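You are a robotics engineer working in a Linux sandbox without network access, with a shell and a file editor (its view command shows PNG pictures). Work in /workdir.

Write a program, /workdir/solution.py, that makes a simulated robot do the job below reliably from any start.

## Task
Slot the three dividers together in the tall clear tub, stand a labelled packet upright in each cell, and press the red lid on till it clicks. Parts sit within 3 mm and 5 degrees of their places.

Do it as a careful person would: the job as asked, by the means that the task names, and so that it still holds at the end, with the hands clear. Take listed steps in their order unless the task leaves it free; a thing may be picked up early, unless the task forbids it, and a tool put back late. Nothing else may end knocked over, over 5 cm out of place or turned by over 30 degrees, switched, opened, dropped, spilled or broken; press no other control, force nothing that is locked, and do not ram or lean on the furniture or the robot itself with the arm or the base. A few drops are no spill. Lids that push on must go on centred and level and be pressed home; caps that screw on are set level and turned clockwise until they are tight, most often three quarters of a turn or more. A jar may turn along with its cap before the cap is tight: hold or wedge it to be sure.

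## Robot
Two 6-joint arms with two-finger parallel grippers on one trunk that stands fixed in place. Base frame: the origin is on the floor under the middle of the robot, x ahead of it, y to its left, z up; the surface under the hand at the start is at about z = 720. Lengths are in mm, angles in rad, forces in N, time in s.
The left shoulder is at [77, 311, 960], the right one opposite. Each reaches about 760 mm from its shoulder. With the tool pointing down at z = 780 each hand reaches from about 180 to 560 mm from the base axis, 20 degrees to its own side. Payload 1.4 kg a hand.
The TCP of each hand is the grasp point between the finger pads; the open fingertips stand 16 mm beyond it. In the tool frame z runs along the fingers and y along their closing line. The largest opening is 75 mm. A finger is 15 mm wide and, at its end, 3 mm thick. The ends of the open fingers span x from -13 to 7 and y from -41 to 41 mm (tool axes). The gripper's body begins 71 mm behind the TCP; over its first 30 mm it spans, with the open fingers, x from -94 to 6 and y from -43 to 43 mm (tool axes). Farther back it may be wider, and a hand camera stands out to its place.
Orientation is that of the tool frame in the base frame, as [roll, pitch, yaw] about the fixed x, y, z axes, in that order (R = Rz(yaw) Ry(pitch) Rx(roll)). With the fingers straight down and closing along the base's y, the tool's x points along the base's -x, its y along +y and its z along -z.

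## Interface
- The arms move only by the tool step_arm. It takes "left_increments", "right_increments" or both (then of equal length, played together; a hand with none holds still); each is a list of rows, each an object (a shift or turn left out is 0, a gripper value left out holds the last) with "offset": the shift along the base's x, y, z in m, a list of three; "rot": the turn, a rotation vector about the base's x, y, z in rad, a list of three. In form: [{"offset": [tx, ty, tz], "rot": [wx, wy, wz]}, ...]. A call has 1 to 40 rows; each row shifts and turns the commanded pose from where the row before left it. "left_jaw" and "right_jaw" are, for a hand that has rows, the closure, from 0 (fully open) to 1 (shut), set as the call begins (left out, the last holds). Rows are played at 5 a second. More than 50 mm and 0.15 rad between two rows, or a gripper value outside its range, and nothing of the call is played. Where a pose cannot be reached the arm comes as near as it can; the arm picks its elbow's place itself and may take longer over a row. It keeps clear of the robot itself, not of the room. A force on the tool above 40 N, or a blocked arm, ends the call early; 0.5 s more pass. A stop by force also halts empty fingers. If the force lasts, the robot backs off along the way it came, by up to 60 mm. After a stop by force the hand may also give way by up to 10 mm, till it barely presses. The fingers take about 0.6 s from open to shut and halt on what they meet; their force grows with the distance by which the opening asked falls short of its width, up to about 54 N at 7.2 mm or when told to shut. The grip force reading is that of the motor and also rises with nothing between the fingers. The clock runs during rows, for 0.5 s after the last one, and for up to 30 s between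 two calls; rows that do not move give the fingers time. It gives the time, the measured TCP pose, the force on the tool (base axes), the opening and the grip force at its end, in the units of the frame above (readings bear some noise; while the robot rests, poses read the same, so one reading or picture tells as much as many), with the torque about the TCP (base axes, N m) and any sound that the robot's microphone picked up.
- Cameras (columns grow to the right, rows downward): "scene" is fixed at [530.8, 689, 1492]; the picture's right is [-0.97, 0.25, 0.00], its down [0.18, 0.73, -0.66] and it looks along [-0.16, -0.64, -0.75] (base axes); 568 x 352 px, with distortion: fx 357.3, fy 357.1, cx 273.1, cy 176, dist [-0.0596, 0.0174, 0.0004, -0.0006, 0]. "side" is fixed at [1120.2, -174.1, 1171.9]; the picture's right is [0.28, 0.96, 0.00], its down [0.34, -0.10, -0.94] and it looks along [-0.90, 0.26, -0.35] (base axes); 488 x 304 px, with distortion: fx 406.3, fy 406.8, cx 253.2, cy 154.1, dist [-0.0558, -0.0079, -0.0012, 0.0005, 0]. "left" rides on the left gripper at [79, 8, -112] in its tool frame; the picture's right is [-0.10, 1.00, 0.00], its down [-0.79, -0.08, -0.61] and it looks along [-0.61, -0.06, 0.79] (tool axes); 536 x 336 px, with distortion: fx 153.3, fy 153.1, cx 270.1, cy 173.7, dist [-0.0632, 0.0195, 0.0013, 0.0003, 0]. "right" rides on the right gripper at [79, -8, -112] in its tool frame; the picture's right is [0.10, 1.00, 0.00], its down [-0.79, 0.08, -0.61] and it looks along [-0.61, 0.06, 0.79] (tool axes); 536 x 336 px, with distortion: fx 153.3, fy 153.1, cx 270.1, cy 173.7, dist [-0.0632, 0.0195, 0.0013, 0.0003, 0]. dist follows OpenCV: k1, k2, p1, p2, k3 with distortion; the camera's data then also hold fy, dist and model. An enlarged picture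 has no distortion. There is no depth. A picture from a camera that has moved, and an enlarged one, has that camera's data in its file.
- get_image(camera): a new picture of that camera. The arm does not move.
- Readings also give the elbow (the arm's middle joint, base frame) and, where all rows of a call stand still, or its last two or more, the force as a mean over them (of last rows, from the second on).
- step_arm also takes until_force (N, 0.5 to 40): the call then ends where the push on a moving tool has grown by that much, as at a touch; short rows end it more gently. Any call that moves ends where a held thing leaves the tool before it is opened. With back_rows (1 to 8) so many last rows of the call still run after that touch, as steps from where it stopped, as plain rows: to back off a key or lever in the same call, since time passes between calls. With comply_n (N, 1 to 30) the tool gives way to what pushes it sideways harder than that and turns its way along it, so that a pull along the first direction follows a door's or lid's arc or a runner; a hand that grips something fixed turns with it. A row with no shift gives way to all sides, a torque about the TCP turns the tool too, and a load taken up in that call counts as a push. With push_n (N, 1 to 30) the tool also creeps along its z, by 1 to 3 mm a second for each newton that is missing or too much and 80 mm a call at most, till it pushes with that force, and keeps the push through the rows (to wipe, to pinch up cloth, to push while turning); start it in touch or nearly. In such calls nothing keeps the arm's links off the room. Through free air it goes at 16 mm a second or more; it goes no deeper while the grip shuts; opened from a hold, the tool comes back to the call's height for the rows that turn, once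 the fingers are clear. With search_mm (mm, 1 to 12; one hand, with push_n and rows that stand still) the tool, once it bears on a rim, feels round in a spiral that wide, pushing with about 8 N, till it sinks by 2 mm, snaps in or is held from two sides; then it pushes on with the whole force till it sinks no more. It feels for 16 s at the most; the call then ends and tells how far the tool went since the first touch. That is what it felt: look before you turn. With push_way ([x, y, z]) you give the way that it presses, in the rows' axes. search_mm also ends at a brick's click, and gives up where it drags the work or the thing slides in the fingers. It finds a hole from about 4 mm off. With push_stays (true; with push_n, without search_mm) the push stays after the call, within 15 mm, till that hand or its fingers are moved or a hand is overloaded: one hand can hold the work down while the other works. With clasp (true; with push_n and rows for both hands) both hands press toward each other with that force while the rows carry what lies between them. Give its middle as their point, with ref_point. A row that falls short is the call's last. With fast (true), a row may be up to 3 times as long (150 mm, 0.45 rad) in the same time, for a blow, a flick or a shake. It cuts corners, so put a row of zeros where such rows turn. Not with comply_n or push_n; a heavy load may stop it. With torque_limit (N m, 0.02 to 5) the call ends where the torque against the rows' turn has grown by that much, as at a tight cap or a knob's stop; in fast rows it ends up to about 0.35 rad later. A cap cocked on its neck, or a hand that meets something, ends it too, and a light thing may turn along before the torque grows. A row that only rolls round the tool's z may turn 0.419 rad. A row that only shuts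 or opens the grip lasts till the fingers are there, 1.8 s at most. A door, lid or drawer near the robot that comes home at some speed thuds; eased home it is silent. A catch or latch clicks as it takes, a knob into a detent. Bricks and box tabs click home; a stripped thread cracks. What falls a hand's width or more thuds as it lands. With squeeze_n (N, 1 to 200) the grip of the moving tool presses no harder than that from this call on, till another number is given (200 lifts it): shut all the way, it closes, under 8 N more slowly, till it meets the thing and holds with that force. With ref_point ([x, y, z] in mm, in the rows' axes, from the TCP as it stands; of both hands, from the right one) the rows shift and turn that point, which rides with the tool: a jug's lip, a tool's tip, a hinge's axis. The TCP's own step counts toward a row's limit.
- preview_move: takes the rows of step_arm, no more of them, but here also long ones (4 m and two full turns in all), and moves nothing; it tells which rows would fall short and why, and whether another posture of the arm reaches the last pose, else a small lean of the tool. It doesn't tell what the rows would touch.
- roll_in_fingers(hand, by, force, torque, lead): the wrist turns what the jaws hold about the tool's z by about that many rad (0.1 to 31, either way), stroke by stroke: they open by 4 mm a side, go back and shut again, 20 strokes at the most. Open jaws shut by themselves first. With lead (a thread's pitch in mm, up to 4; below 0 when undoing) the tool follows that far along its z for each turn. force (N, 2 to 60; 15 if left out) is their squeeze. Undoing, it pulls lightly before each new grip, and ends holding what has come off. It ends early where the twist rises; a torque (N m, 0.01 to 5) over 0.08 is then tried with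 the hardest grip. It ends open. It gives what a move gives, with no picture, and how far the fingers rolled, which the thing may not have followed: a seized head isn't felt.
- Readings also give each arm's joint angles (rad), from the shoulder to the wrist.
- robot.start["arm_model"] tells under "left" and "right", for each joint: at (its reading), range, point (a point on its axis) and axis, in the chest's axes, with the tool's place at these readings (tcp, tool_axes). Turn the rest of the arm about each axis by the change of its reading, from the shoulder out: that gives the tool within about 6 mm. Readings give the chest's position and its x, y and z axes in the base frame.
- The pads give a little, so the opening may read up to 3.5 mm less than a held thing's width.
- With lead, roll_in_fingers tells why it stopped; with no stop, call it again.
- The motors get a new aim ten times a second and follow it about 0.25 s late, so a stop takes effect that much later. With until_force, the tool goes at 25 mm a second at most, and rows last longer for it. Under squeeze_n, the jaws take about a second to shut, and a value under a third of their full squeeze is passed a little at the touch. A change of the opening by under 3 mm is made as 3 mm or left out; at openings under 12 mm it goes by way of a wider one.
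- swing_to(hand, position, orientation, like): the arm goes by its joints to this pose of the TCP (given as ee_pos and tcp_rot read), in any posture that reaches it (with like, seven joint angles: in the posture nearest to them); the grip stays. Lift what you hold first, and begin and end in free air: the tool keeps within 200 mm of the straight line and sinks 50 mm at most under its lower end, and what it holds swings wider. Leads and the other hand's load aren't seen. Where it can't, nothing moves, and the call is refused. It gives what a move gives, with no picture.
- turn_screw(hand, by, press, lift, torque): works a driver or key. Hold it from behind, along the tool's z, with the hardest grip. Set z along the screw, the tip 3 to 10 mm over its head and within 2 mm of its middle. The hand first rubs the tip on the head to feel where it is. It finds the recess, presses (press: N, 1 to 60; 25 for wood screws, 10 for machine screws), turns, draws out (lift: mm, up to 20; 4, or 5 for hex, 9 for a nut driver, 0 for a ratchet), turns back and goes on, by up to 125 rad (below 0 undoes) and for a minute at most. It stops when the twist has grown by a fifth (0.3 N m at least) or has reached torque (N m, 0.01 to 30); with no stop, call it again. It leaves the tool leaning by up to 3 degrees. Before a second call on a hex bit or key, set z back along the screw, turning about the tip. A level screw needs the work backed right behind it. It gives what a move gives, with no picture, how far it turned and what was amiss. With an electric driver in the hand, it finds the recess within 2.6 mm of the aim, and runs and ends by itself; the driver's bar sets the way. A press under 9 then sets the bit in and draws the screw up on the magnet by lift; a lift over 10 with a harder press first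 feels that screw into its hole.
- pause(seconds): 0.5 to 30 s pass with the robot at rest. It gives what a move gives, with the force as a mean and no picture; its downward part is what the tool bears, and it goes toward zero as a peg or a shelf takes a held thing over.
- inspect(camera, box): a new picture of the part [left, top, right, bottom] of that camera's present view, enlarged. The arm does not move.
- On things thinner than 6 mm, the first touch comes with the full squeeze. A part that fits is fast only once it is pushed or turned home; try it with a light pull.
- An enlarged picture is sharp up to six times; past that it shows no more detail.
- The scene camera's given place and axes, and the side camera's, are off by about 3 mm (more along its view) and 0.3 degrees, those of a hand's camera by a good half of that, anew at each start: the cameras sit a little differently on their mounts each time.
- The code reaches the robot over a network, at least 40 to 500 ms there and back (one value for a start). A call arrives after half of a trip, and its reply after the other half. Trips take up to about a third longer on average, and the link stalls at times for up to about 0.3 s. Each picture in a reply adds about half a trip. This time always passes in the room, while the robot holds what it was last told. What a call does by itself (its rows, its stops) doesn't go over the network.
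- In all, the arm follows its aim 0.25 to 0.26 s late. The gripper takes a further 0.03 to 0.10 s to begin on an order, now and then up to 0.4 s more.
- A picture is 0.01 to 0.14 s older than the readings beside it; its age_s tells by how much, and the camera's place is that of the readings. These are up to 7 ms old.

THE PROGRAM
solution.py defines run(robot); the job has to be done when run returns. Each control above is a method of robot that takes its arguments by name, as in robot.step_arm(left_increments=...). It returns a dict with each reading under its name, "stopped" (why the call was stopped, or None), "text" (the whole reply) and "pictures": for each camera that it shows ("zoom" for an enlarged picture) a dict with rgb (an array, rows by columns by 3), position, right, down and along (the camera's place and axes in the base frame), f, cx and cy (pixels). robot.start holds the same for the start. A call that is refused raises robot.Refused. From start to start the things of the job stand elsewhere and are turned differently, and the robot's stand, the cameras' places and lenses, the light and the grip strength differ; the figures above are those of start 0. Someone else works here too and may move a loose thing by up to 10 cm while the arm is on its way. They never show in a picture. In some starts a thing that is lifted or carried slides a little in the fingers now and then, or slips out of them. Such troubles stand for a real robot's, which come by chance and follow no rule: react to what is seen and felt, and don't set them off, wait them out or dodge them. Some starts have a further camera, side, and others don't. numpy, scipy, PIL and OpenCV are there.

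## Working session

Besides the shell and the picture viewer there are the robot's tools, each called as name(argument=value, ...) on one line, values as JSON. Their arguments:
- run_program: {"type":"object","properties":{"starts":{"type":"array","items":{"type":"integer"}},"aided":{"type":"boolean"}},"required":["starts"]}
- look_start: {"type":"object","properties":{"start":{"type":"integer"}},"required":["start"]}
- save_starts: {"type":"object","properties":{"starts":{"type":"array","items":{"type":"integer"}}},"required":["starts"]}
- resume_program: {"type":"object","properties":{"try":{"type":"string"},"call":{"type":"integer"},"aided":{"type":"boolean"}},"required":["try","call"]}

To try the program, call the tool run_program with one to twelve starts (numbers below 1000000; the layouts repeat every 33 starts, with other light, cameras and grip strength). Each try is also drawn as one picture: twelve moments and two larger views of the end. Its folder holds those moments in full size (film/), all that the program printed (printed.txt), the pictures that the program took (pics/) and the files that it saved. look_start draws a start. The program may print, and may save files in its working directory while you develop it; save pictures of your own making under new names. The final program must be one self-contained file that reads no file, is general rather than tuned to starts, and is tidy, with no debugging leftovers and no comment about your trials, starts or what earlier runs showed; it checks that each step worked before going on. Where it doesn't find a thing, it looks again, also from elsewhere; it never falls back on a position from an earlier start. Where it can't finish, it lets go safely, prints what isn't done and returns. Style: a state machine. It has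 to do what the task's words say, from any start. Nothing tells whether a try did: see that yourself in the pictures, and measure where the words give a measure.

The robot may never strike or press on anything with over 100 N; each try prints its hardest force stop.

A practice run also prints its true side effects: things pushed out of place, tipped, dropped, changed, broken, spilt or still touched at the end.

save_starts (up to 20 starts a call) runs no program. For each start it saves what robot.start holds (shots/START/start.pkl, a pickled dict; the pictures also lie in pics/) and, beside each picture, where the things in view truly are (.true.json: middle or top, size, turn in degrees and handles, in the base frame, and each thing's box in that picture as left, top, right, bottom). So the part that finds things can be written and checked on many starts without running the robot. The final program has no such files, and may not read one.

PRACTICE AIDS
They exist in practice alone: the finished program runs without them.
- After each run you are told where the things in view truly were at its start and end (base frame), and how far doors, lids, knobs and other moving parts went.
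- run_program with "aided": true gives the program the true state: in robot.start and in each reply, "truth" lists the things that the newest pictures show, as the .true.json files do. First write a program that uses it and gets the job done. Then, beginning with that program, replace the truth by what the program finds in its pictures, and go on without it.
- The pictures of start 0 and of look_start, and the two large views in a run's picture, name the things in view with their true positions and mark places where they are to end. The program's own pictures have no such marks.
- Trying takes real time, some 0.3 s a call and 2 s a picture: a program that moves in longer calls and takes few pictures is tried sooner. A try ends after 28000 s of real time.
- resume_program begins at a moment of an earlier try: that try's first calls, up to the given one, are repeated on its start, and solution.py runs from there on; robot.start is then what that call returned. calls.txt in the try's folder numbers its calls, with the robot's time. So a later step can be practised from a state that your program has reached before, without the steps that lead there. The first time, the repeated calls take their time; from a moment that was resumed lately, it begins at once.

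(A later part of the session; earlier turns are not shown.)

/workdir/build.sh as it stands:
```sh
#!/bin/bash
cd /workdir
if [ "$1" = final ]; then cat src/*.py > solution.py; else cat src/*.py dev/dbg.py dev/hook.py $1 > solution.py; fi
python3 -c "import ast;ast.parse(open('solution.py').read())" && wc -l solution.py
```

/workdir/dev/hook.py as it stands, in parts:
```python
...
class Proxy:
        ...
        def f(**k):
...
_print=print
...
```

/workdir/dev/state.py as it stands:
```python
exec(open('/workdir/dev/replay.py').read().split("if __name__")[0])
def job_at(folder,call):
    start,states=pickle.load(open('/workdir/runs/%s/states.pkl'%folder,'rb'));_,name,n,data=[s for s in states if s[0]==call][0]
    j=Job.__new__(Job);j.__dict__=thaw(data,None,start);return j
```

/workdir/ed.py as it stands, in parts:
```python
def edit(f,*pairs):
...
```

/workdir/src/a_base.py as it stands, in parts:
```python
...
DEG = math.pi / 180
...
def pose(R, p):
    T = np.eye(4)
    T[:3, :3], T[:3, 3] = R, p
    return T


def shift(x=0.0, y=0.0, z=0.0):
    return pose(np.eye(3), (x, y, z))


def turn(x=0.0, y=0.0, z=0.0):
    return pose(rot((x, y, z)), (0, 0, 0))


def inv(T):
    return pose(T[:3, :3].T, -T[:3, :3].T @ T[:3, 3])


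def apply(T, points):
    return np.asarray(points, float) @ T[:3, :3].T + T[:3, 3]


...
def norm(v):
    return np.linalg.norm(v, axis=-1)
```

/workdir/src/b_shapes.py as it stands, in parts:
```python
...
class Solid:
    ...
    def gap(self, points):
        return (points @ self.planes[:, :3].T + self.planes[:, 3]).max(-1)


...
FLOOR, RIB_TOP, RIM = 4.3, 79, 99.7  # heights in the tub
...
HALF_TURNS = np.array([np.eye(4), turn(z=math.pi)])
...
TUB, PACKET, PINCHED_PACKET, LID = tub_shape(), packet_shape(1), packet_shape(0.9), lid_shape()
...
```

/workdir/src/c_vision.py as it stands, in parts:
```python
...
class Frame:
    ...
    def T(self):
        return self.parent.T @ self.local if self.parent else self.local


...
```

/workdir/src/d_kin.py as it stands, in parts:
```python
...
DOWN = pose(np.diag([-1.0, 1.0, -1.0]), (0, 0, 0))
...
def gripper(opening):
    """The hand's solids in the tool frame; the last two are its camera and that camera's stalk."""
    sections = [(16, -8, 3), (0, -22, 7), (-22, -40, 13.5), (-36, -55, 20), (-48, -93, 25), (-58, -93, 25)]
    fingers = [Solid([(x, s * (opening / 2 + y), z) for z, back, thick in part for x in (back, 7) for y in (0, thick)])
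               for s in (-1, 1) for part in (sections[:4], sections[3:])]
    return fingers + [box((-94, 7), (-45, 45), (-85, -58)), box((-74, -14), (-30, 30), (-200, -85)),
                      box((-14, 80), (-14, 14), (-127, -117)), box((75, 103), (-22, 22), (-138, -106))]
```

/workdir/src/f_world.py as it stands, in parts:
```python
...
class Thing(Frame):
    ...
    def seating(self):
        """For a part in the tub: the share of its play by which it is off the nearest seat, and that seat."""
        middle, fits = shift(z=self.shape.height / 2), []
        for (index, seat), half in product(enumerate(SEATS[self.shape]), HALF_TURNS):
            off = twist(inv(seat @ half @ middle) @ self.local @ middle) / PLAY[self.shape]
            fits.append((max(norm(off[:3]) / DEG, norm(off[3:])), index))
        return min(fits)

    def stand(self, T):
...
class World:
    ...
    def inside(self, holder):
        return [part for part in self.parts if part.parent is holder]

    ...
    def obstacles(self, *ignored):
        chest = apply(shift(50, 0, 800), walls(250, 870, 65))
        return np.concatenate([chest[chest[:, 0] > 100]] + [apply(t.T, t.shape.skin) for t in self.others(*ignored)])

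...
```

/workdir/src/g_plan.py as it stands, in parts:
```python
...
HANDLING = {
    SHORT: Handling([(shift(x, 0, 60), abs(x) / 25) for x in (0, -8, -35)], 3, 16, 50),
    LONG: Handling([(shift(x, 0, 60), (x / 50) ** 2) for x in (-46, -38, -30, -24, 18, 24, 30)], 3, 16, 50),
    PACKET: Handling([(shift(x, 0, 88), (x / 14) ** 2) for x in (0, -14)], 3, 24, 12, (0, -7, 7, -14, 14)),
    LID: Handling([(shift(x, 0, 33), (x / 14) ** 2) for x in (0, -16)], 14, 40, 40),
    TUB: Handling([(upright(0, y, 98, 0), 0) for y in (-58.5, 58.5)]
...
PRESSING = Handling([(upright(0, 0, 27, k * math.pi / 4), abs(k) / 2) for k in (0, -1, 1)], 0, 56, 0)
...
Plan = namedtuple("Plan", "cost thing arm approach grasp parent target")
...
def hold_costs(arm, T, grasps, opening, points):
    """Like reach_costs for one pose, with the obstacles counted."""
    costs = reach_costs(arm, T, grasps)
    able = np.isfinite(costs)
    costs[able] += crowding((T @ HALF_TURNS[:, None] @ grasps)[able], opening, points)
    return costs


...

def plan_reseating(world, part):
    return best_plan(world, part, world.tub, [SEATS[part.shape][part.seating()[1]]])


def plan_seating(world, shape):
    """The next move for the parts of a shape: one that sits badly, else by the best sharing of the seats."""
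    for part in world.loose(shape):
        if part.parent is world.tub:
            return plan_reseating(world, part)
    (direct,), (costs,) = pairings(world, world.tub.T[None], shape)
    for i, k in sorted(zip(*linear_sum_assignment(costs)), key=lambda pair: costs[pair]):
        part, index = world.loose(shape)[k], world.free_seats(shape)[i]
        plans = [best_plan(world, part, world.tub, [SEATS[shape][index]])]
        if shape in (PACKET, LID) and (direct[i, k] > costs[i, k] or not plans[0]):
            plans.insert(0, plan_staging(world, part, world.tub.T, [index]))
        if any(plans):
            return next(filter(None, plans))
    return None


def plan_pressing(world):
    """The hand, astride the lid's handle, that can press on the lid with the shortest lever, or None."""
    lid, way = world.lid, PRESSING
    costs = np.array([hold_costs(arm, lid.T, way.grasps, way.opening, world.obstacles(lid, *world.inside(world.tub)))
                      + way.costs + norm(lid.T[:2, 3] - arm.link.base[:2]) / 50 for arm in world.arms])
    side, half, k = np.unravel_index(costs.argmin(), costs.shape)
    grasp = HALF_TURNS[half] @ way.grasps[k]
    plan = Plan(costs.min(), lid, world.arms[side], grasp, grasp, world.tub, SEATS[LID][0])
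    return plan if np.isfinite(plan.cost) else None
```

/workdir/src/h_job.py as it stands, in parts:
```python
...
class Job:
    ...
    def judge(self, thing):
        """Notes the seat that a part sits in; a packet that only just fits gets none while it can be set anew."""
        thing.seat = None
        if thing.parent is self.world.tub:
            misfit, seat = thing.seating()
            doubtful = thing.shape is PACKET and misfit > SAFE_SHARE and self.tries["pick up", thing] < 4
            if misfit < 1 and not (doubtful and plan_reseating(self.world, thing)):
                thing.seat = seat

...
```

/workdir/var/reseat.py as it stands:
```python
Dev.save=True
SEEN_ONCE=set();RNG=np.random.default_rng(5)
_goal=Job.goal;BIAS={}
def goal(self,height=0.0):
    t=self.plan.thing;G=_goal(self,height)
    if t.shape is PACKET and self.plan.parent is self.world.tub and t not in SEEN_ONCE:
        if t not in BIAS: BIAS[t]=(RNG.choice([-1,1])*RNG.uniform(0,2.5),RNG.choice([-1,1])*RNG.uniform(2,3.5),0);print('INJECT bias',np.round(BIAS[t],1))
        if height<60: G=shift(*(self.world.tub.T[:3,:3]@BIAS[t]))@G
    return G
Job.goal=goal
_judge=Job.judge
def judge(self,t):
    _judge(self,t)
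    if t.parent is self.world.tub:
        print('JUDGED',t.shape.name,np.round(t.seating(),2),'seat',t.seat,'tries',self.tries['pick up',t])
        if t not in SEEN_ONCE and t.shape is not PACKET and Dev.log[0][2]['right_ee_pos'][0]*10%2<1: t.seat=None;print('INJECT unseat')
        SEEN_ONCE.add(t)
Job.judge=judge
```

```bash
cd /workdir && cat t14.py | head -30; cat src/d_kin.py | sed -n 1,40p; grep -h "^APPROACH.*packet" runs/032_start{103,31,111,25,232,16}/full.txt | cut -c1-140
```

```text
"""can each placed part be re-seated, when 0 / 2.5 / 4 mm off?"""
import os;os.environ['OMP_NUM_THREADS']=os.environ['OPENBLAS_NUM_THREADS']='1'
exec(open('dev/state.py').read())
C=Counter();rng=np.random.default_rng(0);M=[]
for d in sorted(sum([glob.glob('runs/%s*'%a) for a in sys.argv[1:]],[])):
    start,S=pickle.load(open(d+'/states.pkl','rb'))
    for a,s in zip(S,S[1:]):
        if (a[1],s[1])!=('check','choose'): continue
        j=Job.__new__(Job);j.__dict__=thaw(s[3],None,start);w=j.world;t=j.plan.thing
        if t.parent is not w.tub: continue
        L=t.local
        if t.shape is PACKET: M.append(t.seating()[0])
        for r in (0,2.5,4) if t.shape is PACKET else (0,):
            x=rng.uniform(0,7);t.put(shift(r*math.cos(x),r*math.sin(x))@L,doubt((0,0)),w.tub);ok=bool(plan_reseating(w,t));C[t.shape.name,r,ok]+=1
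            if not ok: _print(d[5:],s[0],t.shape.name,r,t.local[:2,3],'cost %.1f'%j.plan.cost)
_print(C,np.sort(M)[-10:])


# ---------------------------------------------------------------- arm geometry

JOINTS = [0, 1, 3, 4, 5, 6]  # those of the seven readings that move
DOWN = pose(np.diag([-1.0, 1.0, -1.0]), (0, 0, 0))
TIPS = np.array([(-8.0, 0, 16), (7, 0, 16)])
HAND_MIDDLE = (-44, 0, -120)
MOST_EASE = 7 * DEG


class Linkage:
    """Forward and inverse kinematics of one arm, from the robot's own description."""

    def __init__(self, model, chest):
        self.zero = np.array(model["at"])[JOINTS]
        self.low, self.high = np.array(model["range"])[JOINTS].T
        self.points = p = np.array(model["point"])[JOINTS] + chest
        self.axes = np.array(model["axis"])[JOINTS]
        self.axes /= norm(self.axes)[:, None]
        self.tool = pose(Rotation.from_matrix(np.array(model["tool_axes"]).T).as_matrix(), model["tcp"] + chest)
        self.sense = round(self.axes[0, 2])
        self.base = np.r_[p[0, :2], p[1, 2]]
        self.shoulder, self.upper, self.fore = norm(p[1] - self.base), norm(p[2] - p[1]), norm(p[3] - p[2])
        self.straight = self.zero[2] - math.acos((p[2] - p[1]) @ (p[3] - p[2]) / (self.upper * self.fore))
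        wrist = p[4] + self.axes[4] * ((p[5] - p[4]) @ self.axes[4])
        self.neck, self.wrist = norm(wrist - p[3]), apply(inv(self.tool), wrist)
        self.low[2] = self.straight + 0.28

    def forward(self, q):
        """The tool's pose, and each joint's axis and a point on it."""
        T, axes, points = np.eye(4), [], []
        for axis, point, angle in zip(self.axes, self.points, q - self.zero):
            axes.append(T[:3, :3] @ axis)
            points.append(apply(T, point))
            R = rot(axis * angle)
            T = T @ pose(R, point - R @ point)
        return T @ self.tool, np.array(axes), np.array(points)

    def inverse(self, T):
APPROACH c229 427s packet right cost 0.0 at [ 443. -319.] grasp [ 0.  0. 88.] tilt 10 to [-36.   0.   4.]
APPROACH c280 522s packet right cost 0.1 at [ 449. -115.] grasp [ 0.  0. 88.] tilt 10 to [-36.   0.   4.]
APPROACH c325 585s packet right cost 0.1 at [ 355. -236.] grasp [ 0.  0. 88.] tilt 20 to [36.  0.  4.]
APPROACH c374 660s packet right cost 0.2 at [ 519. -116.] grasp [ 0.  0. 88.] tilt 20 to [36.  0.  4.]
APPROACH c426 734s packet right cost 0.4 at [ 431. -242.] grasp [ 0.  0. 88.] tilt 10 to [-36. -39.   4.]
APPROACH c473 799s packet right cost 6.4 at [ 449. -160.] grasp [ 0.  0. 88.] tilt 10 to [-36. -39.   4.]
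APPROACH c523 868s packet right cost 0.4 at [ 363. -126.] grasp [ 0.  0. 88.] tilt 10 to [-36.  39.   4.]
APPROACH c570 938s packet right cost 4.2 at [444. -92.] grasp [ 0.  0. 88.] tilt 10 to [-36.  39.   4.]
APPROACH c613 999s packet right cost 0.5 at [ 374. -332.] grasp [ 0.  0. 88.] tilt 15 to [ 36. -39.   4.]
APPROACH c658 1069s packet right cost 7.2 at [ 520. -169.] grasp [ 0.  0. 88.] tilt 20 to [ 36. -39.   4.]
APPROACH c710 1144s packet right cost 0.7 at [ 526. -266.] grasp [ 0.  0. 88.] tilt 20 to [36. 39.  4.]
APPROACH c757 1212s packet right cost 6.7 at [ 525. -104.] grasp [ 0.  0. 88.] tilt 20 to [36. 39.  4.]
APPROACH c248 534s packet right cost 0.0 at [ 357. -182.] grasp [ 0.  0. 88.] tilt 10 to [36.  0.  4.]
APPROACH c296 622s packet right cost 0.1 at [404. -27.] grasp [ 0.  0. 88.] tilt 10 to [36.  0.  4.]
APPROACH c339 685s packet right cost 0.4 at [ 466. -230.] grasp [ 0.  0. 88.] tilt 10 to [-36. -39.   4.]
APPROACH c388 772s packet right cost 5.4 at [ 448. -100.] grasp [ 0.  0. 88.] tilt 0 to [-36. -39.   4.]
APPROACH c438 852s packet right cost 0.4 at [ 470. -324.] grasp [ 0.  0. 88.] tilt 10 to [-36.  39.   4.]
APPROACH c482 926s packet right cost 1.3 at [ 373. -101.] grasp [ 0.  0. 88.] tilt 5 to [-36.  39.   4.]
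APPROACH c526 995s packet right cost 0.4 at [ 348. -341.] grasp [ 0.  0. 88.] tilt 5 to [36. 39.  4.]
APPROACH c573 1074s packet right cost 5.3 at [367. -32.] grasp [ 0.  0. 88.] tilt 5 to [36. 39.  4.]
APPROACH c618 1144s packet right cost 0.5 at [ 416. -318.] grasp [ 0.  0. 88.] tilt 15 to [ 36. -39.   4.]
APPROACH c662 1215s packet right cost 6.5 at [443. -28.] grasp [ 0.  0. 88.] tilt 15 to [ 36. -39.   4.]
APPROACH c711 1299s packet left cost 10.4 at [606. -95.] grasp [14. -0. 88.] tilt 50 to [-36.   0.   4.]
APPROACH c402 776s packet right cost 0.4 at [ 499. -172.] grasp [ 0.  0. 88.] tilt 25 to [-36.   0.   4.]
APPROACH c447 844s packet right cost 0.7 at [486.  12.] grasp [ 0.  0. 88.] tilt 30 to [-36.   0.   4.]
APPROACH c492 906s packet right cost 0.5 at [485.  10.] grasp [ 0.  0. 88.] tilt 25 to [-36.   0.   4.]
APPROACH c539 973s packet right cost 0.9 at [ 420. -211.] grasp [ 0.  0. 88.] tilt 25 to [-36. -39.   4.]
APPROACH c585 1050s packet left cost 2.0 at [405. 128.] grasp [ 0.  0. 88.] tilt 30 to [36. 39.  4.]
APPROACH c638 1133s packet right cost 2.1 at [404.  56.] grasp [ 0.  0. 88.] tilt 40 to [36.  0.  4.]
APPROACH c691 1225s packet right cost 2.4 at [551.  28.] grasp [ 0.  0. 88.] tilt 40 to [36.  0.  4.]
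APPROACH c738 1295s packet right cost 3.0 at [ 421. -137.] grasp [14. -0. 88.] tilt 35 to [ 36. -39.   4.]
APPROACH c789 1371s packet right cost 9.8 at [563. -15.] grasp [ 0.  0. 88.] tilt 40 to [ 36. -39.   4.]
APPROACH c842 1452s packet left cost 1.6 at [433. -31.] grasp [ 0.  0. 88.] tilt 25 to [-36.  39.   4.]
APPROACH c895 1539s packet right cost 8.7 at [485.  34.] grasp [14. -0. 88.] tilt 25 to [-36.  39.   4.]
APPROACH c403 735s packet left cost 0.2 at [363.  50.] grasp [ 0.  0. 88.] tilt 15 to [36.  0.  4.]
APPROACH c447 803s packet left cost 0.1 at [454.  74.] grasp [ 0.  0. 88.] tilt 15 to [36.  0.  4.]
APPROACH c491 864s packet right cost 0.3 at [ 475. -133.] grasp [ 0.  0. 88.] tilt 25 to [-36.   0.   4.]
APPROACH c538 938s packet right cost 0.4 at [454.   2.] grasp [ 0.  0. 88.] tilt 25 to [-36.   0.   4.]
APPROACH c585 1006s packet right cost 0.6 at [ 445. -209.] grasp [ 0.  0. 88.] tilt 20 to [-36.  39.   4.]
APPROACH c628 1075s packet left cost 1.6 at [415.   5.] grasp [ 0.  0. 88.] tilt 15 to [-36.  39.   4.]
APPROACH c677 1151s packet left cost 3.3 at [531. 165.] grasp [ 0.  0. 88.] tilt 25 to [ 36. -39.   4.]
APPROACH c726 1233s packet left cost 2.9 at [494.  68.] grasp [ 0.  0. 88.] tilt 30 to [ 36. -39.   4.]
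APPROACH c770 1297s packet right cost 3.5 at [ 552. -157.] grasp [ 0.  0. 88.] tilt 30 to [36. 39.  4.]
APPROACH c817 1378s packet left cost 1.0 at [422.  73.] grasp [ 0.  0. 88.] tilt 10 to [36. 39.  4.]
APPROACH c863 1452s packet right cost 6.0 at [596.  24.] grasp [-14.   0.  88.] tilt 40 to [-36. -39.   4.]
APPROACH c911 1530s packet right cost 3.6 at [488.  -2.] grasp [ 0.  0. 88.] tilt 35 to [-36. -39.   4.]
APPROACH c350 666s packet right cost 0.0 at [ 361. -404.] grasp [ 0.  0. 88.] tilt 10 to [-36.   0.   4.]
APPROACH c394 736s packet right cost 0.0 at [ 330. -241.] grasp [ 0.  0. 88.] tilt 10 to [-36.   0.   4.]
APPROACH c438 805s packet right cost 0.4 at [ 517. -164.] grasp [ 0.  0. 88.] tilt 25 to [36.  0.  4.]
APPROACH c484 874s packet right cost 0.1 at [ 310. -174.] grasp [ 0.  0. 88.] tilt 10 to [36.  0.  4.]
APPROACH c528 941s packet right cost 0.4 at [ 467. -444.] grasp [ 0.  0. 88.] tilt 10 to [-36. -39.   4.]
APPROACH c571 1016s packet right cost 4.4 at [ 372. -227.] grasp [ 0.  0. 88.] tilt 5 to [-36. -39.   4.]
APPROACH c618 1096s packet right cost 0.4 at [ 259. -369.] grasp [ 0.  0. 88.] tilt 10 to [-36.  39.   4.]
APPROACH c662 1163s packet right cost 4.3 at [ 300. -258.] grasp [ 0.  0. 88.] tilt 5 to [-36.  39.   4.]
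APPROACH c707 1232s packet right cost 0.4 at [ 422. -358.] grasp [ 0.  0. 88.] tilt 10 to [36. 39.  4.]
APPROACH c751 1305s packet right cost 1.1 at [ 276. -192.] grasp [ 0.  0. 88.] tilt 5 to [36. 39.  4.]
APPROACH c794 1365s packet right cost 0.4 at [ 436. -262.] grasp [ 0.  0. 88.] tilt 10 to [ 36. -39.   4.]
APPROACH c838 1442s packet right cost 1.3 at [ 342. -161.] grasp [ 0.  0. 88.] tilt 5 to [ 36. -39.   4.]
APPROACH c214 438s packet right cost 0.0 at [ 483. -353.] grasp [ 0.  0. 88.] tilt 15 to [-36.   0.   4.]
APPROACH c263 526s packet right cost 0.1 at [ 480. -208.] grasp [ 0.  0. 88.] tilt 15 to [-36.   0.   4.]
APPROACH c312 611s packet right cost 0.0 at [ 362. -110.] grasp [ 0.  0. 88.] tilt 15 to [36.  0.  4.]
APPROACH c357 687s packet right cost 0.4 at [ 409. -387.] grasp [ 0.  0. 88.] tilt 10 to [-36.  39.   4.]
APPROACH c401 766s packet right cost 1.5 at [ 376. -242.] grasp [ 0.  0. 88.] tilt 20 to [-36. -39.   4.]
APPROACH c450 845s packet right cost 4.2 at [ 521. -210.] grasp [ 0.  0. 88.] tilt 20 to [-36. -39.   4.]
APPROACH c499 922s packet right cost 2.9 at [ 536. -382.] grasp [ 0.  0. 88.] tilt 30 to [ 36. -39.   4.]
APPROACH c544 1003s packet right cost 7.4 at [ 523. -138.] grasp [ 0.  0. 88.] tilt 0 to [ 36. -39.   4.]
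APPROACH c590 1090s packet left cost 7.9 at [610. -40.] grasp [14. -0. 88.] tilt 45 to [36. 39.  4.]
```

```bash
cd /workdir && sed -n 40,90p src/d_kin.py; cat > t15.py <<'EOF'
import os;os.environ['OMP_NUM_THREADS']=os.environ['OPENBLAS_NUM_THREADS']='1'
exec(open('dev/state.py').read())
way=HANDLING[PACKET]
for op in (3,8,12):
  for dy in (0,2,3,4,5):
    o=''
    for tilt in (0,10,25,40):
      for lean in (0,-4,-7):
        top=shift(z=80);T=shift(35.75,39+dy,FLOOR)@top@turn(x=-lean*DEG)@inv(top)@shift(0,0,88)@turn(y=-tilt*DEG)@DOWN
        p=apply(inv(T),TUB.skin);g=[s.gap(p).min() for s in gripper(op)]
        o+=' %5.1f(%d)'%(min(g),np.argmin(g))
      o+=' |'
    _print(op,dy,o)
EOF
python3 t15.py
```

```text
    def inverse(self, T):
        """Joint angles for poses (..., 4, 4); out of reach, the elbow comes out bent backward."""
        x, z = T[..., :3, 0], T[..., :3, 2]
        w = T[..., :3, :3] @ self.wrist + T[..., :3, 3] - self.base
        bearing = np.arctan2(w[..., 1], w[..., 0])
        c, s = np.cos(bearing), np.sin(bearing)
        dip = np.arctan2(z[..., 0] * c + z[..., 1] * s, z[..., 2]) % (2 * math.pi)
        out, up = norm(w[..., :2]) - self.shoulder - self.neck * np.sin(dip), w[..., 2] - self.neck * np.cos(dip)
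        cosine = (out ** 2 + up ** 2 - self.upper ** 2 - self.fore ** 2) / (2 * self.upper * self.fore)
        bend = np.arccos(np.clip(cosine, -1, 1))
        lift = np.arctan2(out, up) - np.arctan2(self.fore * np.sin(bend), self.upper + self.fore * np.cos(bend))
        elbow = bend + self.straight
        sway = math.pi / 2 - self.sense * np.arcsin(np.clip(z[..., 1] * c - z[..., 0] * s, -1, 1))
        inward = np.stack([c * np.cos(dip), s * np.cos(dip), -np.sin(dip)], -1)
        roll = self.sense * np.arctan2((np.cross(inward, x) * z).sum(-1), (inward * x).sum(-1))
        return np.stack([self.sense * bearing, lift, elbow - np.maximum(cosine - 1, 0), dip - lift - elbow,
                         sway, roll], -1)

    def leaned(self, tools, pivots, angle):
        """Tool poses tipped toward the shoulder about points below them, which shortens the reach."""
        out = pivots - self.base
        axis = np.stack([out[..., 1], -out[..., 0], 0 * out[..., 2]], -1) / norm(out[..., :2])[..., None]
        T = np.tile(np.eye(4), axis.shape[:-1] + (1, 1))
        T[..., :3, :3] = Rotation.from_rotvec(angle * axis.reshape(-1, 3)).as_matrix().reshape(T[..., :3, :3].shape)
        T[..., :3, 3] = pivots - (T[..., :3, :3] @ pivots[..., None])[..., 0]
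        return T @ tools


def read_pose(reply, side):
    return pose(Rotation.from_euler("xyz", reply[side + "_tcp_rot"]).as_matrix(), reply[side + "_ee_pos"])


def line(start, end, stride, swing):
    """Poses from start (left out) to end, at most stride mm and swing rad apart."""
    travel, angle = end[:3, 3] - start[:3, 3], rotvec(end[:3, :3] @ start[:3, :3].T)
    n = max(1, math.ceil(norm(travel) / stride), math.ceil(norm(angle) / swing))
    return np.array([pose(rot(angle * k / n) @ start[:3, :3], start[:3, 3] + travel * k / n) for k in range(1, n + 1)])


@lru_cache(None)
def gripper(opening):
    """The hand's solids in the tool frame; the last two are its camera and that camera's stalk."""
    sections = [(16, -8, 3), (0, -22, 7), (-22, -40, 13.5), (-36, -55, 20), (-48, -93, 25), (-58, -93, 25)]
    fingers = [Solid([(x, s * (opening / 2 + y), z) for z, back, thick in part for x in (back, 7) for y in (0, thick)])
               for s in (-1, 1) for part in (sections[:4], sections[3:])]
    return fingers + [box((-94, 7), (-45, 45), (-85, -58)), box((-74, -14), (-30, 30), (-200, -85)),
                      box((-14, 80), (-14, 14), (-127, -117)), box((75, 103), (-22, 22), (-138, -106))]
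3 0    4.5(0)   3.8(0)   3.3(0) |   5.9(2)   7.3(2)   8.2(0) |   5.1(2)   6.5(2)   7.2(2) |   3.5(2)   4.8(2)   5.7(2) |
3 2    4.5(0)   3.9(0)   3.1(0) |   4.0(2)   5.3(2)   6.3(2) |   3.2(2)   4.6(2)   5.5(2) |   2.0(2)   2.8(2)   3.7(2) |
3 3    3.7(2)   3.9(0)   3.5(0) |   3.4(2)   4.4(2)   5.3(2) |   2.3(2)   3.6(2)   4.5(2) |   1.8(2)   2.8(2)   3.4(2) |
3 4    2.7(2)   3.9(0)   3.5(0) |   2.4(2)   3.7(2)   4.4(2) |   1.3(2)   2.6(2)   3.6(2) |   0.8(2)   2.1(2)   3.0(2) |
3 5    1.8(2)   3.1(2)   3.4(0) |   1.5(2)   2.8(2)   3.7(2) |   0.8(2)   1.7(2)   2.6(2) |  -0.1(2)   1.1(2)   2.0(2) |
8 0    4.1(2)   3.8(0)   3.3(0) |   3.6(2)   4.9(2)   5.9(2) |   2.8(2)   4.1(2)   5.1(2) |   2.0(2)   2.9(2)   3.6(2) |
8 2    2.2(2)   3.6(2)   3.1(0) |   1.9(2)   3.3(2)   4.0(2) |   0.9(2)   2.2(2)   3.1(2) |   0.4(2)   1.6(2)   2.5(2) |
8 3    1.3(2)   2.6(2)   3.1(0) |   1.0(2)   2.3(2)   3.3(2) |   0.7(2)   1.3(2)   2.2(2) |  -0.6(2)   0.7(2)   1.6(2) |
8 4    0.3(2)   1.7(2)   2.6(2) |   0.0(2)   1.4(2)   2.3(2) |  -0.3(2)   1.0(2)   1.6(2) |  -1.5(2)  -0.3(2)   0.6(2) |
8 5   -0.6(2)   0.7(2)   1.6(2) |  -0.9(2)   0.4(2)   1.3(2) |  -1.2(2)   0.1(2)   1.0(2) |  -2.5(2)  -1.3(2)  -0.4(2) |
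12 0    2.2(2)   3.5(0)   2.8(0) |   1.9(2)   3.3(2)   4.0(2) |   0.9(2)   2.2(2)   3.2(2) |   0.4(2)   1.7(2)   2.6(2) |
12 2    0.3(2)   1.7(2)   2.7(2) |   0.0(2)   1.4(2)   2.4(2) |  -0.3(2)   1.1(2)   1.7(2) |  -1.5(2)  -0.3(2)   0.6(2) |
12 3   -0.6(2)   0.7(2)   1.7(2) |  -0.9(2)   0.4(2)   1.4(2) |  -1.2(2)   0.1(2)   1.0(2) |  -2.5(2)  -1.2(2)  -0.3(2) |
12 4   -1.6(2)  -0.2(2)   0.7(2) |  -1.9(2)  -0.5(2)   0.4(2) |  -2.2(2)  -0.9(2)   0.1(2) |  -2.5(2)  -1.8(2)  -1.3(2) |
12 5   -2.5(2)  -1.2(2)  -0.3(2) |  -2.5(2)  -1.5(2)  -0.6(2) |  -3.1(2)  -1.8(2)  -0.9(2) |  -3.2(2)  -2.0(2)  -1.3(2) |
```

```bash
cd /workdir && for s in 25 232 16; do echo == $s; python3 tl.py runs/032_start$s; grep -A2 "^LIFT" runs/032_start$s/full.txt | grep "^LIFT\|look" | paste - - | awk '{print $2,$8,$(NF)}' | tr '\n' ';'; echo; done
```

```text
== 25
0 ['SURVEY'] [478.  25. -93.] 
104 ['INSERT'] [476.  26. -93.] 
130 ['LIFT'] [476.  24. -94.] 
131 ['LIFT'] [480.  23. -94.] 
143 ['INSERT'] [478.  23. -94.] 
148 ['INSERT'] [476.  24. -94.] 
195 ['INSERT'] [475.  26. -94.] 
213 ['INSERT'] [475.  28. -95.] 
222 ['INSERT'] [473.  28. -94.] 
226 ['INSERT'] [470.  30. -94.] 
272 ['INSERT'] [467.  32. -95.] 
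276 ['INSERT'] [464.  33. -95.] 
335 ['INSERT'] [462.  34. -95.] 
361 ['LIFT'] [464.  33. -95.] 
390 ['INSERT'] [462.  34. -95.] 
394 ['INSERT'] [460.  36. -95.] 
442 ['WITHDRAW'] [460.  35. -95.] 1:(-2,-3)
486 ['WITHDRAW'] [460.  35. -95.] 1:(-0,-0)
529 ['INSERT'] [460.  35. -95.] 1:(-0,-0) 4:(-1,2)
580 ['WITHDRAW'] [460.  35. -95.] 1:(-0,-0) 4:(-1,0)
619 ['INSERT'] [460.  35. -95.] 1:(-0,-0) 3:(-1,2) 4:(-1,0)
668 ['INSERT'] [460.  35. -95.] 1:(-0,-0) 3:(-1,-1) 4:(-1,0)
721 ['WITHDRAW'] [460.  35. -95.] 1:(-0,-0) 2:(1,-3) 3:(-1,-1) 4:(-1,0)
760 ['INSERT'] [460.  35. -95.] 1:(-0,-0) 2:(-2,-3) 3:(-1,-1) 4:(-1,0)
761 ['INSERT'] [460.  35. -95.] 1:(-0,-0) 2:(-1,-1) 3:(-1,-1) 4:(-1,0)
808 ['INSERT'] [460.  35. -95.] 0:(3,3) 1:(-0,-0) 2:(-1,-0) 3:(-1,-1) 4:(-1,0)
858 ['WITHDRAW'] [460.  35. -95.] 0:(-1,1) 1:(-0,-0) 2:(-1,-0) 3:(-1,-1) 4:(-1,0)
906 ['WITHDRAW'] [460.  35. -95.] 0:(-1,1) 1:(-0,-0) 2:(-1,-0) 3:(-1,-1) 4:(-1,0) 5:(0,-3)
956 ['WITHDRAW'] [460.  36. -95.] 0:(-0,1) 1:(-0,-0) 2:(0,0) 3:(-0,-1) 4:(-1,0) 5:(-0,0)
c83 short 0.2/0;c130 short 0.3/0;c175 long 0.5/0;c199 long 0.8/1;c249 long 0.3/0;c305 long 0.4/0;c361 long 0.3/0;c418 packet 0.1/0;c462 packet 0.9/1;c507 packet 0.4/0;c553 packet 1.1/0;c599 packet 0.2/0;c646 packet 0.7/0;c691 packet 0.5/0;c740 packet 0.3/0;c786 packet 3.7/4;c834 packet 0.3/0;c881 packet 4.9/5;c925 packet 0.9/0;c979 lid 0.2/0;c1021 lid 0.2/0;
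== 232
0 ['SURVEY'] [ 318. -206.  -67.] 
129 ['LIFT'] [ 320. -205.  -67.] 
149 ['INSERT'] [ 318. -206.  -67.] 
196 ['INSERT'] [ 318. -208.  -68.] 
220 ['LIFT'] [ 320. -207.  -68.] 
239 ['INSERT'] [ 320. -209.  -68.] 
317 ['LIFT'] [ 323. -211.  -68.] 
389 ['WITHDRAW'] [ 323. -211.  -68.] 4:(-2,-3)
429 ['INSERT'] [ 323. -211.  -68.] 4:(-0,-0)
474 ['INSERT'] [ 323. -211.  -68.] 1:(-1,3) 4:(-0,-0)
519 ['INSERT'] [ 323. -211.  -68.] 1:(-1,-0) 4:(-0,-0)
562 ['INSERT'] [ 323. -211.  -68.] 1:(-1,-0) 4:(-0,-0) 5:(0,2)
586 ['LIFT'] [ 325. -210.  -68.] 1:(-1,-0) 4:(0,1) 5:(-1,3)
608 ['INSERT'] [ 325. -210.  -68.] 1:(-1,1) 4:(0,1) 5:(-0,1)
653 ['INSERT'] [ 325. -210.  -68.] 1:(-1,1) 3:(2,-1) 4:(0,1) 5:(1,1)
697 ['INSERT'] [ 324. -211.  -68.] 1:(-1,1) 3:(-1,0) 4:(0,1) 5:(0,2)
742 ['INSERT'] [ 324. -211.  -68.] 0:(3,4) 1:(-1,1) 3:(-1,0) 4:(0,1) 5:(0,2)
785 ['INSERT'] [ 324. -211.  -68.] 0:(-0,1) 1:(-1,1) 3:(-1,0) 4:(0,1) 5:(0,2)
833 ['WITHDRAW'] [ 324. -211.  -68.] 0:(-1,-0) 1:(-1,1) 2:(-1,-2) 3:(-1,0) 4:(0,1) 5:(0,2)
879 ['WITHDRAW'] [ 324. -211.  -68.] 0:(-1,-0) 1:(-1,1) 2:(-1,-1) 3:(-1,0) 4:(0,1) 5:(0,2)
c84 short 0.4/0;c128 short 0.3/0;c172 long 0.8/1;c219 long 0.8/1;c266 long 0.8/1;c316 long 0.6/0;c363 packet 0.8/1;c409 packet 0.1/0;c453 packet 0.5/0;c499 packet 0.3/0;c541 packet 0.6/0;c586 packet 6.7/6;c632 packet 0.7/0;c676 packet 6.8/6;c721 packet 0.5/0;c765 packet 0.2/0;c808 packet 0.5/0;c853 packet 0.2/0;c897 lid 0.6/1;c937 lid 0.7/0;
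== 16
0 ['SURVEY'] [ 480. -172.  -87.] 
111 ['WITHDRAW'] [ 482. -172.  -87.] 
154 ['INSERT'] [ 480. -172.  -87.] 
258 ['WITHDRAW'] [ 479. -172.  -87.] 4:(-1,-3)
307 ['WITHDRAW'] [ 479. -172.  -87.] 4:(1,-1)
352 ['WITHDRAW'] [ 479. -172.  -87.] 1:(1,2) 4:(1,-1)
396 ['WITHDRAW'] [ 479. -172.  -87.] 1:(1,2) 3:(0,2) 4:(1,-1)
445 ['WITHDRAW'] [ 479. -172.  -87.] 1:(1,2) 3:(0,2) 4:(1,-1) 5:(3,-1)
494 ['WITHDRAW'] [ 479. -172.  -87.] 1:(1,2) 3:(0,2) 4:(1,-1) 5:(1,-1)
539 ['WITHDRAW'] [ 480. -172.  -87.] 1:(1,2) 2:(2,3) 3:(-1,1) 4:(1,-1) 5:(1,-2)
559 ['LIFT'] [ 483. -172.  -88.] 1:(1,1) 2:(2,2) 3:(-0,2) 4:(0,-1) 5:(1,-1)
560 ['LIFT'] [ 485. -171.  -89.] 1:(1,2) 3:(1,1) 4:(1,-1) 5:(1,-2)
581 ['INSERT'] [ 485. -171.  -89.] 1:(1,2) 2:(1,-0) 3:(1,1) 4:(1,-1) 5:(1,-2)
643 ['INSERT'] [ 485. -170.  -89.] 0:(0,-2) 1:(1,2) 2:(2,-0) 3:(1,1) 4:(1,-2) 5:(1,-2)
656 ['WITHDRAW'] [ 482. -168.  -88.] 0:(-2,-1) 1:(1,2) 2:(2,0) 3:(-0,2) 4:(1,-1) 5:(1,-1)
c84 short 0.5/0;c130 long 0.4/0;c177 long 0.5/0;c230 packet 0.5/1;c277 packet 0.5/0;c326 packet 0.2/0;c371 packet 0.5/0;c415 packet 0.4/0;c466 packet 0.3/0;c514 packet 0.3/0;c559 packet 6.8/7;c612 packet 3.1/4;c686 lid 1.8/2;
```

```bash
cd /workdir && cat ed.py && python3 - <<'EOF'
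from ed import edit
edit('src/f_world.py',
('''        """For a part in the tub: the share of its play by which it is off the nearest seat, and that seat."""
''','''        """For a part in the tub: the share of its play by which it is off the nearest seat, its index and pose."""
'''),
('''            fits.append((max(norm(off[:3]) / DEG, norm(off[3:])), index))
        return min(fits)
''','''            fits.append((max(norm(off[:3]) / DEG, norm(off[3:])), index, seat @ half))
        return min(fits, key=lambda entry: entry[0])
'''))
s=open('src/g_plan.py').read()
a=s.index('def plan_reseating');b=s.index('def plan_seating');c=s.index('def plan_pressing')
s=s[:a]+'''def plan_at_seat(world, part, way, costs):
    """The best hold on a part that is at its seat, by costs (arm, half turn, grasp), or None."""
    costs = costs + way.costs
    side, half, k = np.unravel_index(costs.argmin(), costs.shape)
    grasp = HALF_TURNS[half] @ way.grasps[k]
    plan = Plan(costs.min(), part, world.arms[side], grasp, grasp, world.tub, part.seating()[2])
    return plan if np.isfinite(plan.cost) else None


def plan_reseating(world, part):
    """A new try for a part that sits badly. The hand must not lean sideways, which would wedge it in the tub."""
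    way, seat, points = HANDLING[part.shape], world.tub.T @ part.seating()[2], world.obstacles(part)
    return plan_at_seat(world, part, way, [hold_costs(arm, seat, way.grasps, way.width, points) for arm in world.arms])


'''+s[b:c]+'''def plan_pressing(world):
    """The hand, astride the lid's handle, that can press on the lid with the shortest lever, or None."""
    lid, way, points = world.lid, PRESSING, world.obstacles(*world.inside(world.tub))
    return plan_at_seat(world, lid, way, [hold_costs(arm, lid.T, way.grasps, way.opening, points)
                                          + norm(lid.T[:2, 3] - arm.link.base[:2]) / 50 for arm in world.arms])
'''
open('src/g_plan.py','w').write(s)
edit('src/h_job.py',('misfit, seat = thing.seating()','misfit, seat, _ = thing.seating()'))
edit('var/reseat.py',('np.round(t.seating(),2)','np.round(t.seating()[:2],2)'))
EOF
grep -n "seating()" src/*.py; ./build.sh var/reseat.py; cat dev/state.py | head; timeout 500 python3 t14.py 032
```

```text
def edit(f,*pairs):
    s=open('/workdir/'+f).read()
    for p in pairs:
        if len(p)==2:
            assert p[0] in s,('missing',f,p[0]);s=s.replace(*p)
        else:
            a=s.index(p[0]);b=s.index(p[1],a) if p[1] else len(s);s=s[:a]+p[2]+s[b:]
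    open('/workdir/'+f,'w').write(s)
src/g_plan.py:192:    plan = Plan(costs.min(), part, world.arms[side], grasp, grasp, world.tub, part.seating()[2])
src/g_plan.py:198:    way, seat, points = HANDLING[part.shape], world.tub.T @ part.seating()[2], world.obstacles(part)
src/h_job.py:166:            misfit, seat, _ = thing.seating()
1784 solution.py
exec(open('/workdir/dev/replay.py').read().split("if __name__")[0])
def job_at(folder,call):
    start,states=pickle.load(open('/workdir/runs/%s/states.pkl'%folder,'rb'));_,name,n,data=[s for s in states if s[0]==call][0]
    j=Job.__new__(Job);j.__dict__=thaw(data,None,start);return j
Counter({('packet', 0, True): 67, ('packet', 2.5, True): 67, ('packet', 4, True): 67, ('long divider', 0, True): 18, ('lid', 0, True): 15, ('short divider', 0, True): 9}) [1.19 1.22 1.31 1.32 1.32 1.41 1.42 1.45 1.49 1.62]
```

```bash
cd /workdir && ./build.sh var/reseat.py && grep -n "def plan_at_seat" -A16 solution.py
```

```text
1784 solution.py
1217:def plan_at_seat(world, part, way, costs):
1218-    """The best hold on a part that is at its seat, by costs (arm, half turn, grasp), or None."""
1219-    costs = costs + way.costs
1220-    side, half, k = np.unravel_index(costs.argmin(), costs.shape)
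1221-    grasp = HALF_TURNS[half] @ way.grasps[k]
1222-    plan = Plan(costs.min(), part, world.arms[side], grasp, grasp, world.tub, part.seating()[2])
1223-    return plan if np.isfinite(plan.cost) else None
1224-
1225-
1226-def plan_reseating(world, part):
1227-    """A new try for a part that sits badly. The hand must not lean sideways, which would wedge it in the tub."""
1228-    way, seat, points = HANDLING[part.shape], world.tub.T @ part.seating()[2], world.obstacles(part)
1229-    return plan_at_seat(world, part, way, [hold_costs(arm, seat, way.grasps, way.width, points) for arm in world.arms])
1230-
1231-
1232-def plan_seating(world, shape):
1233-    """The next move for the parts of a shape: one that sits badly, else by the best sharing of the seats."""
```

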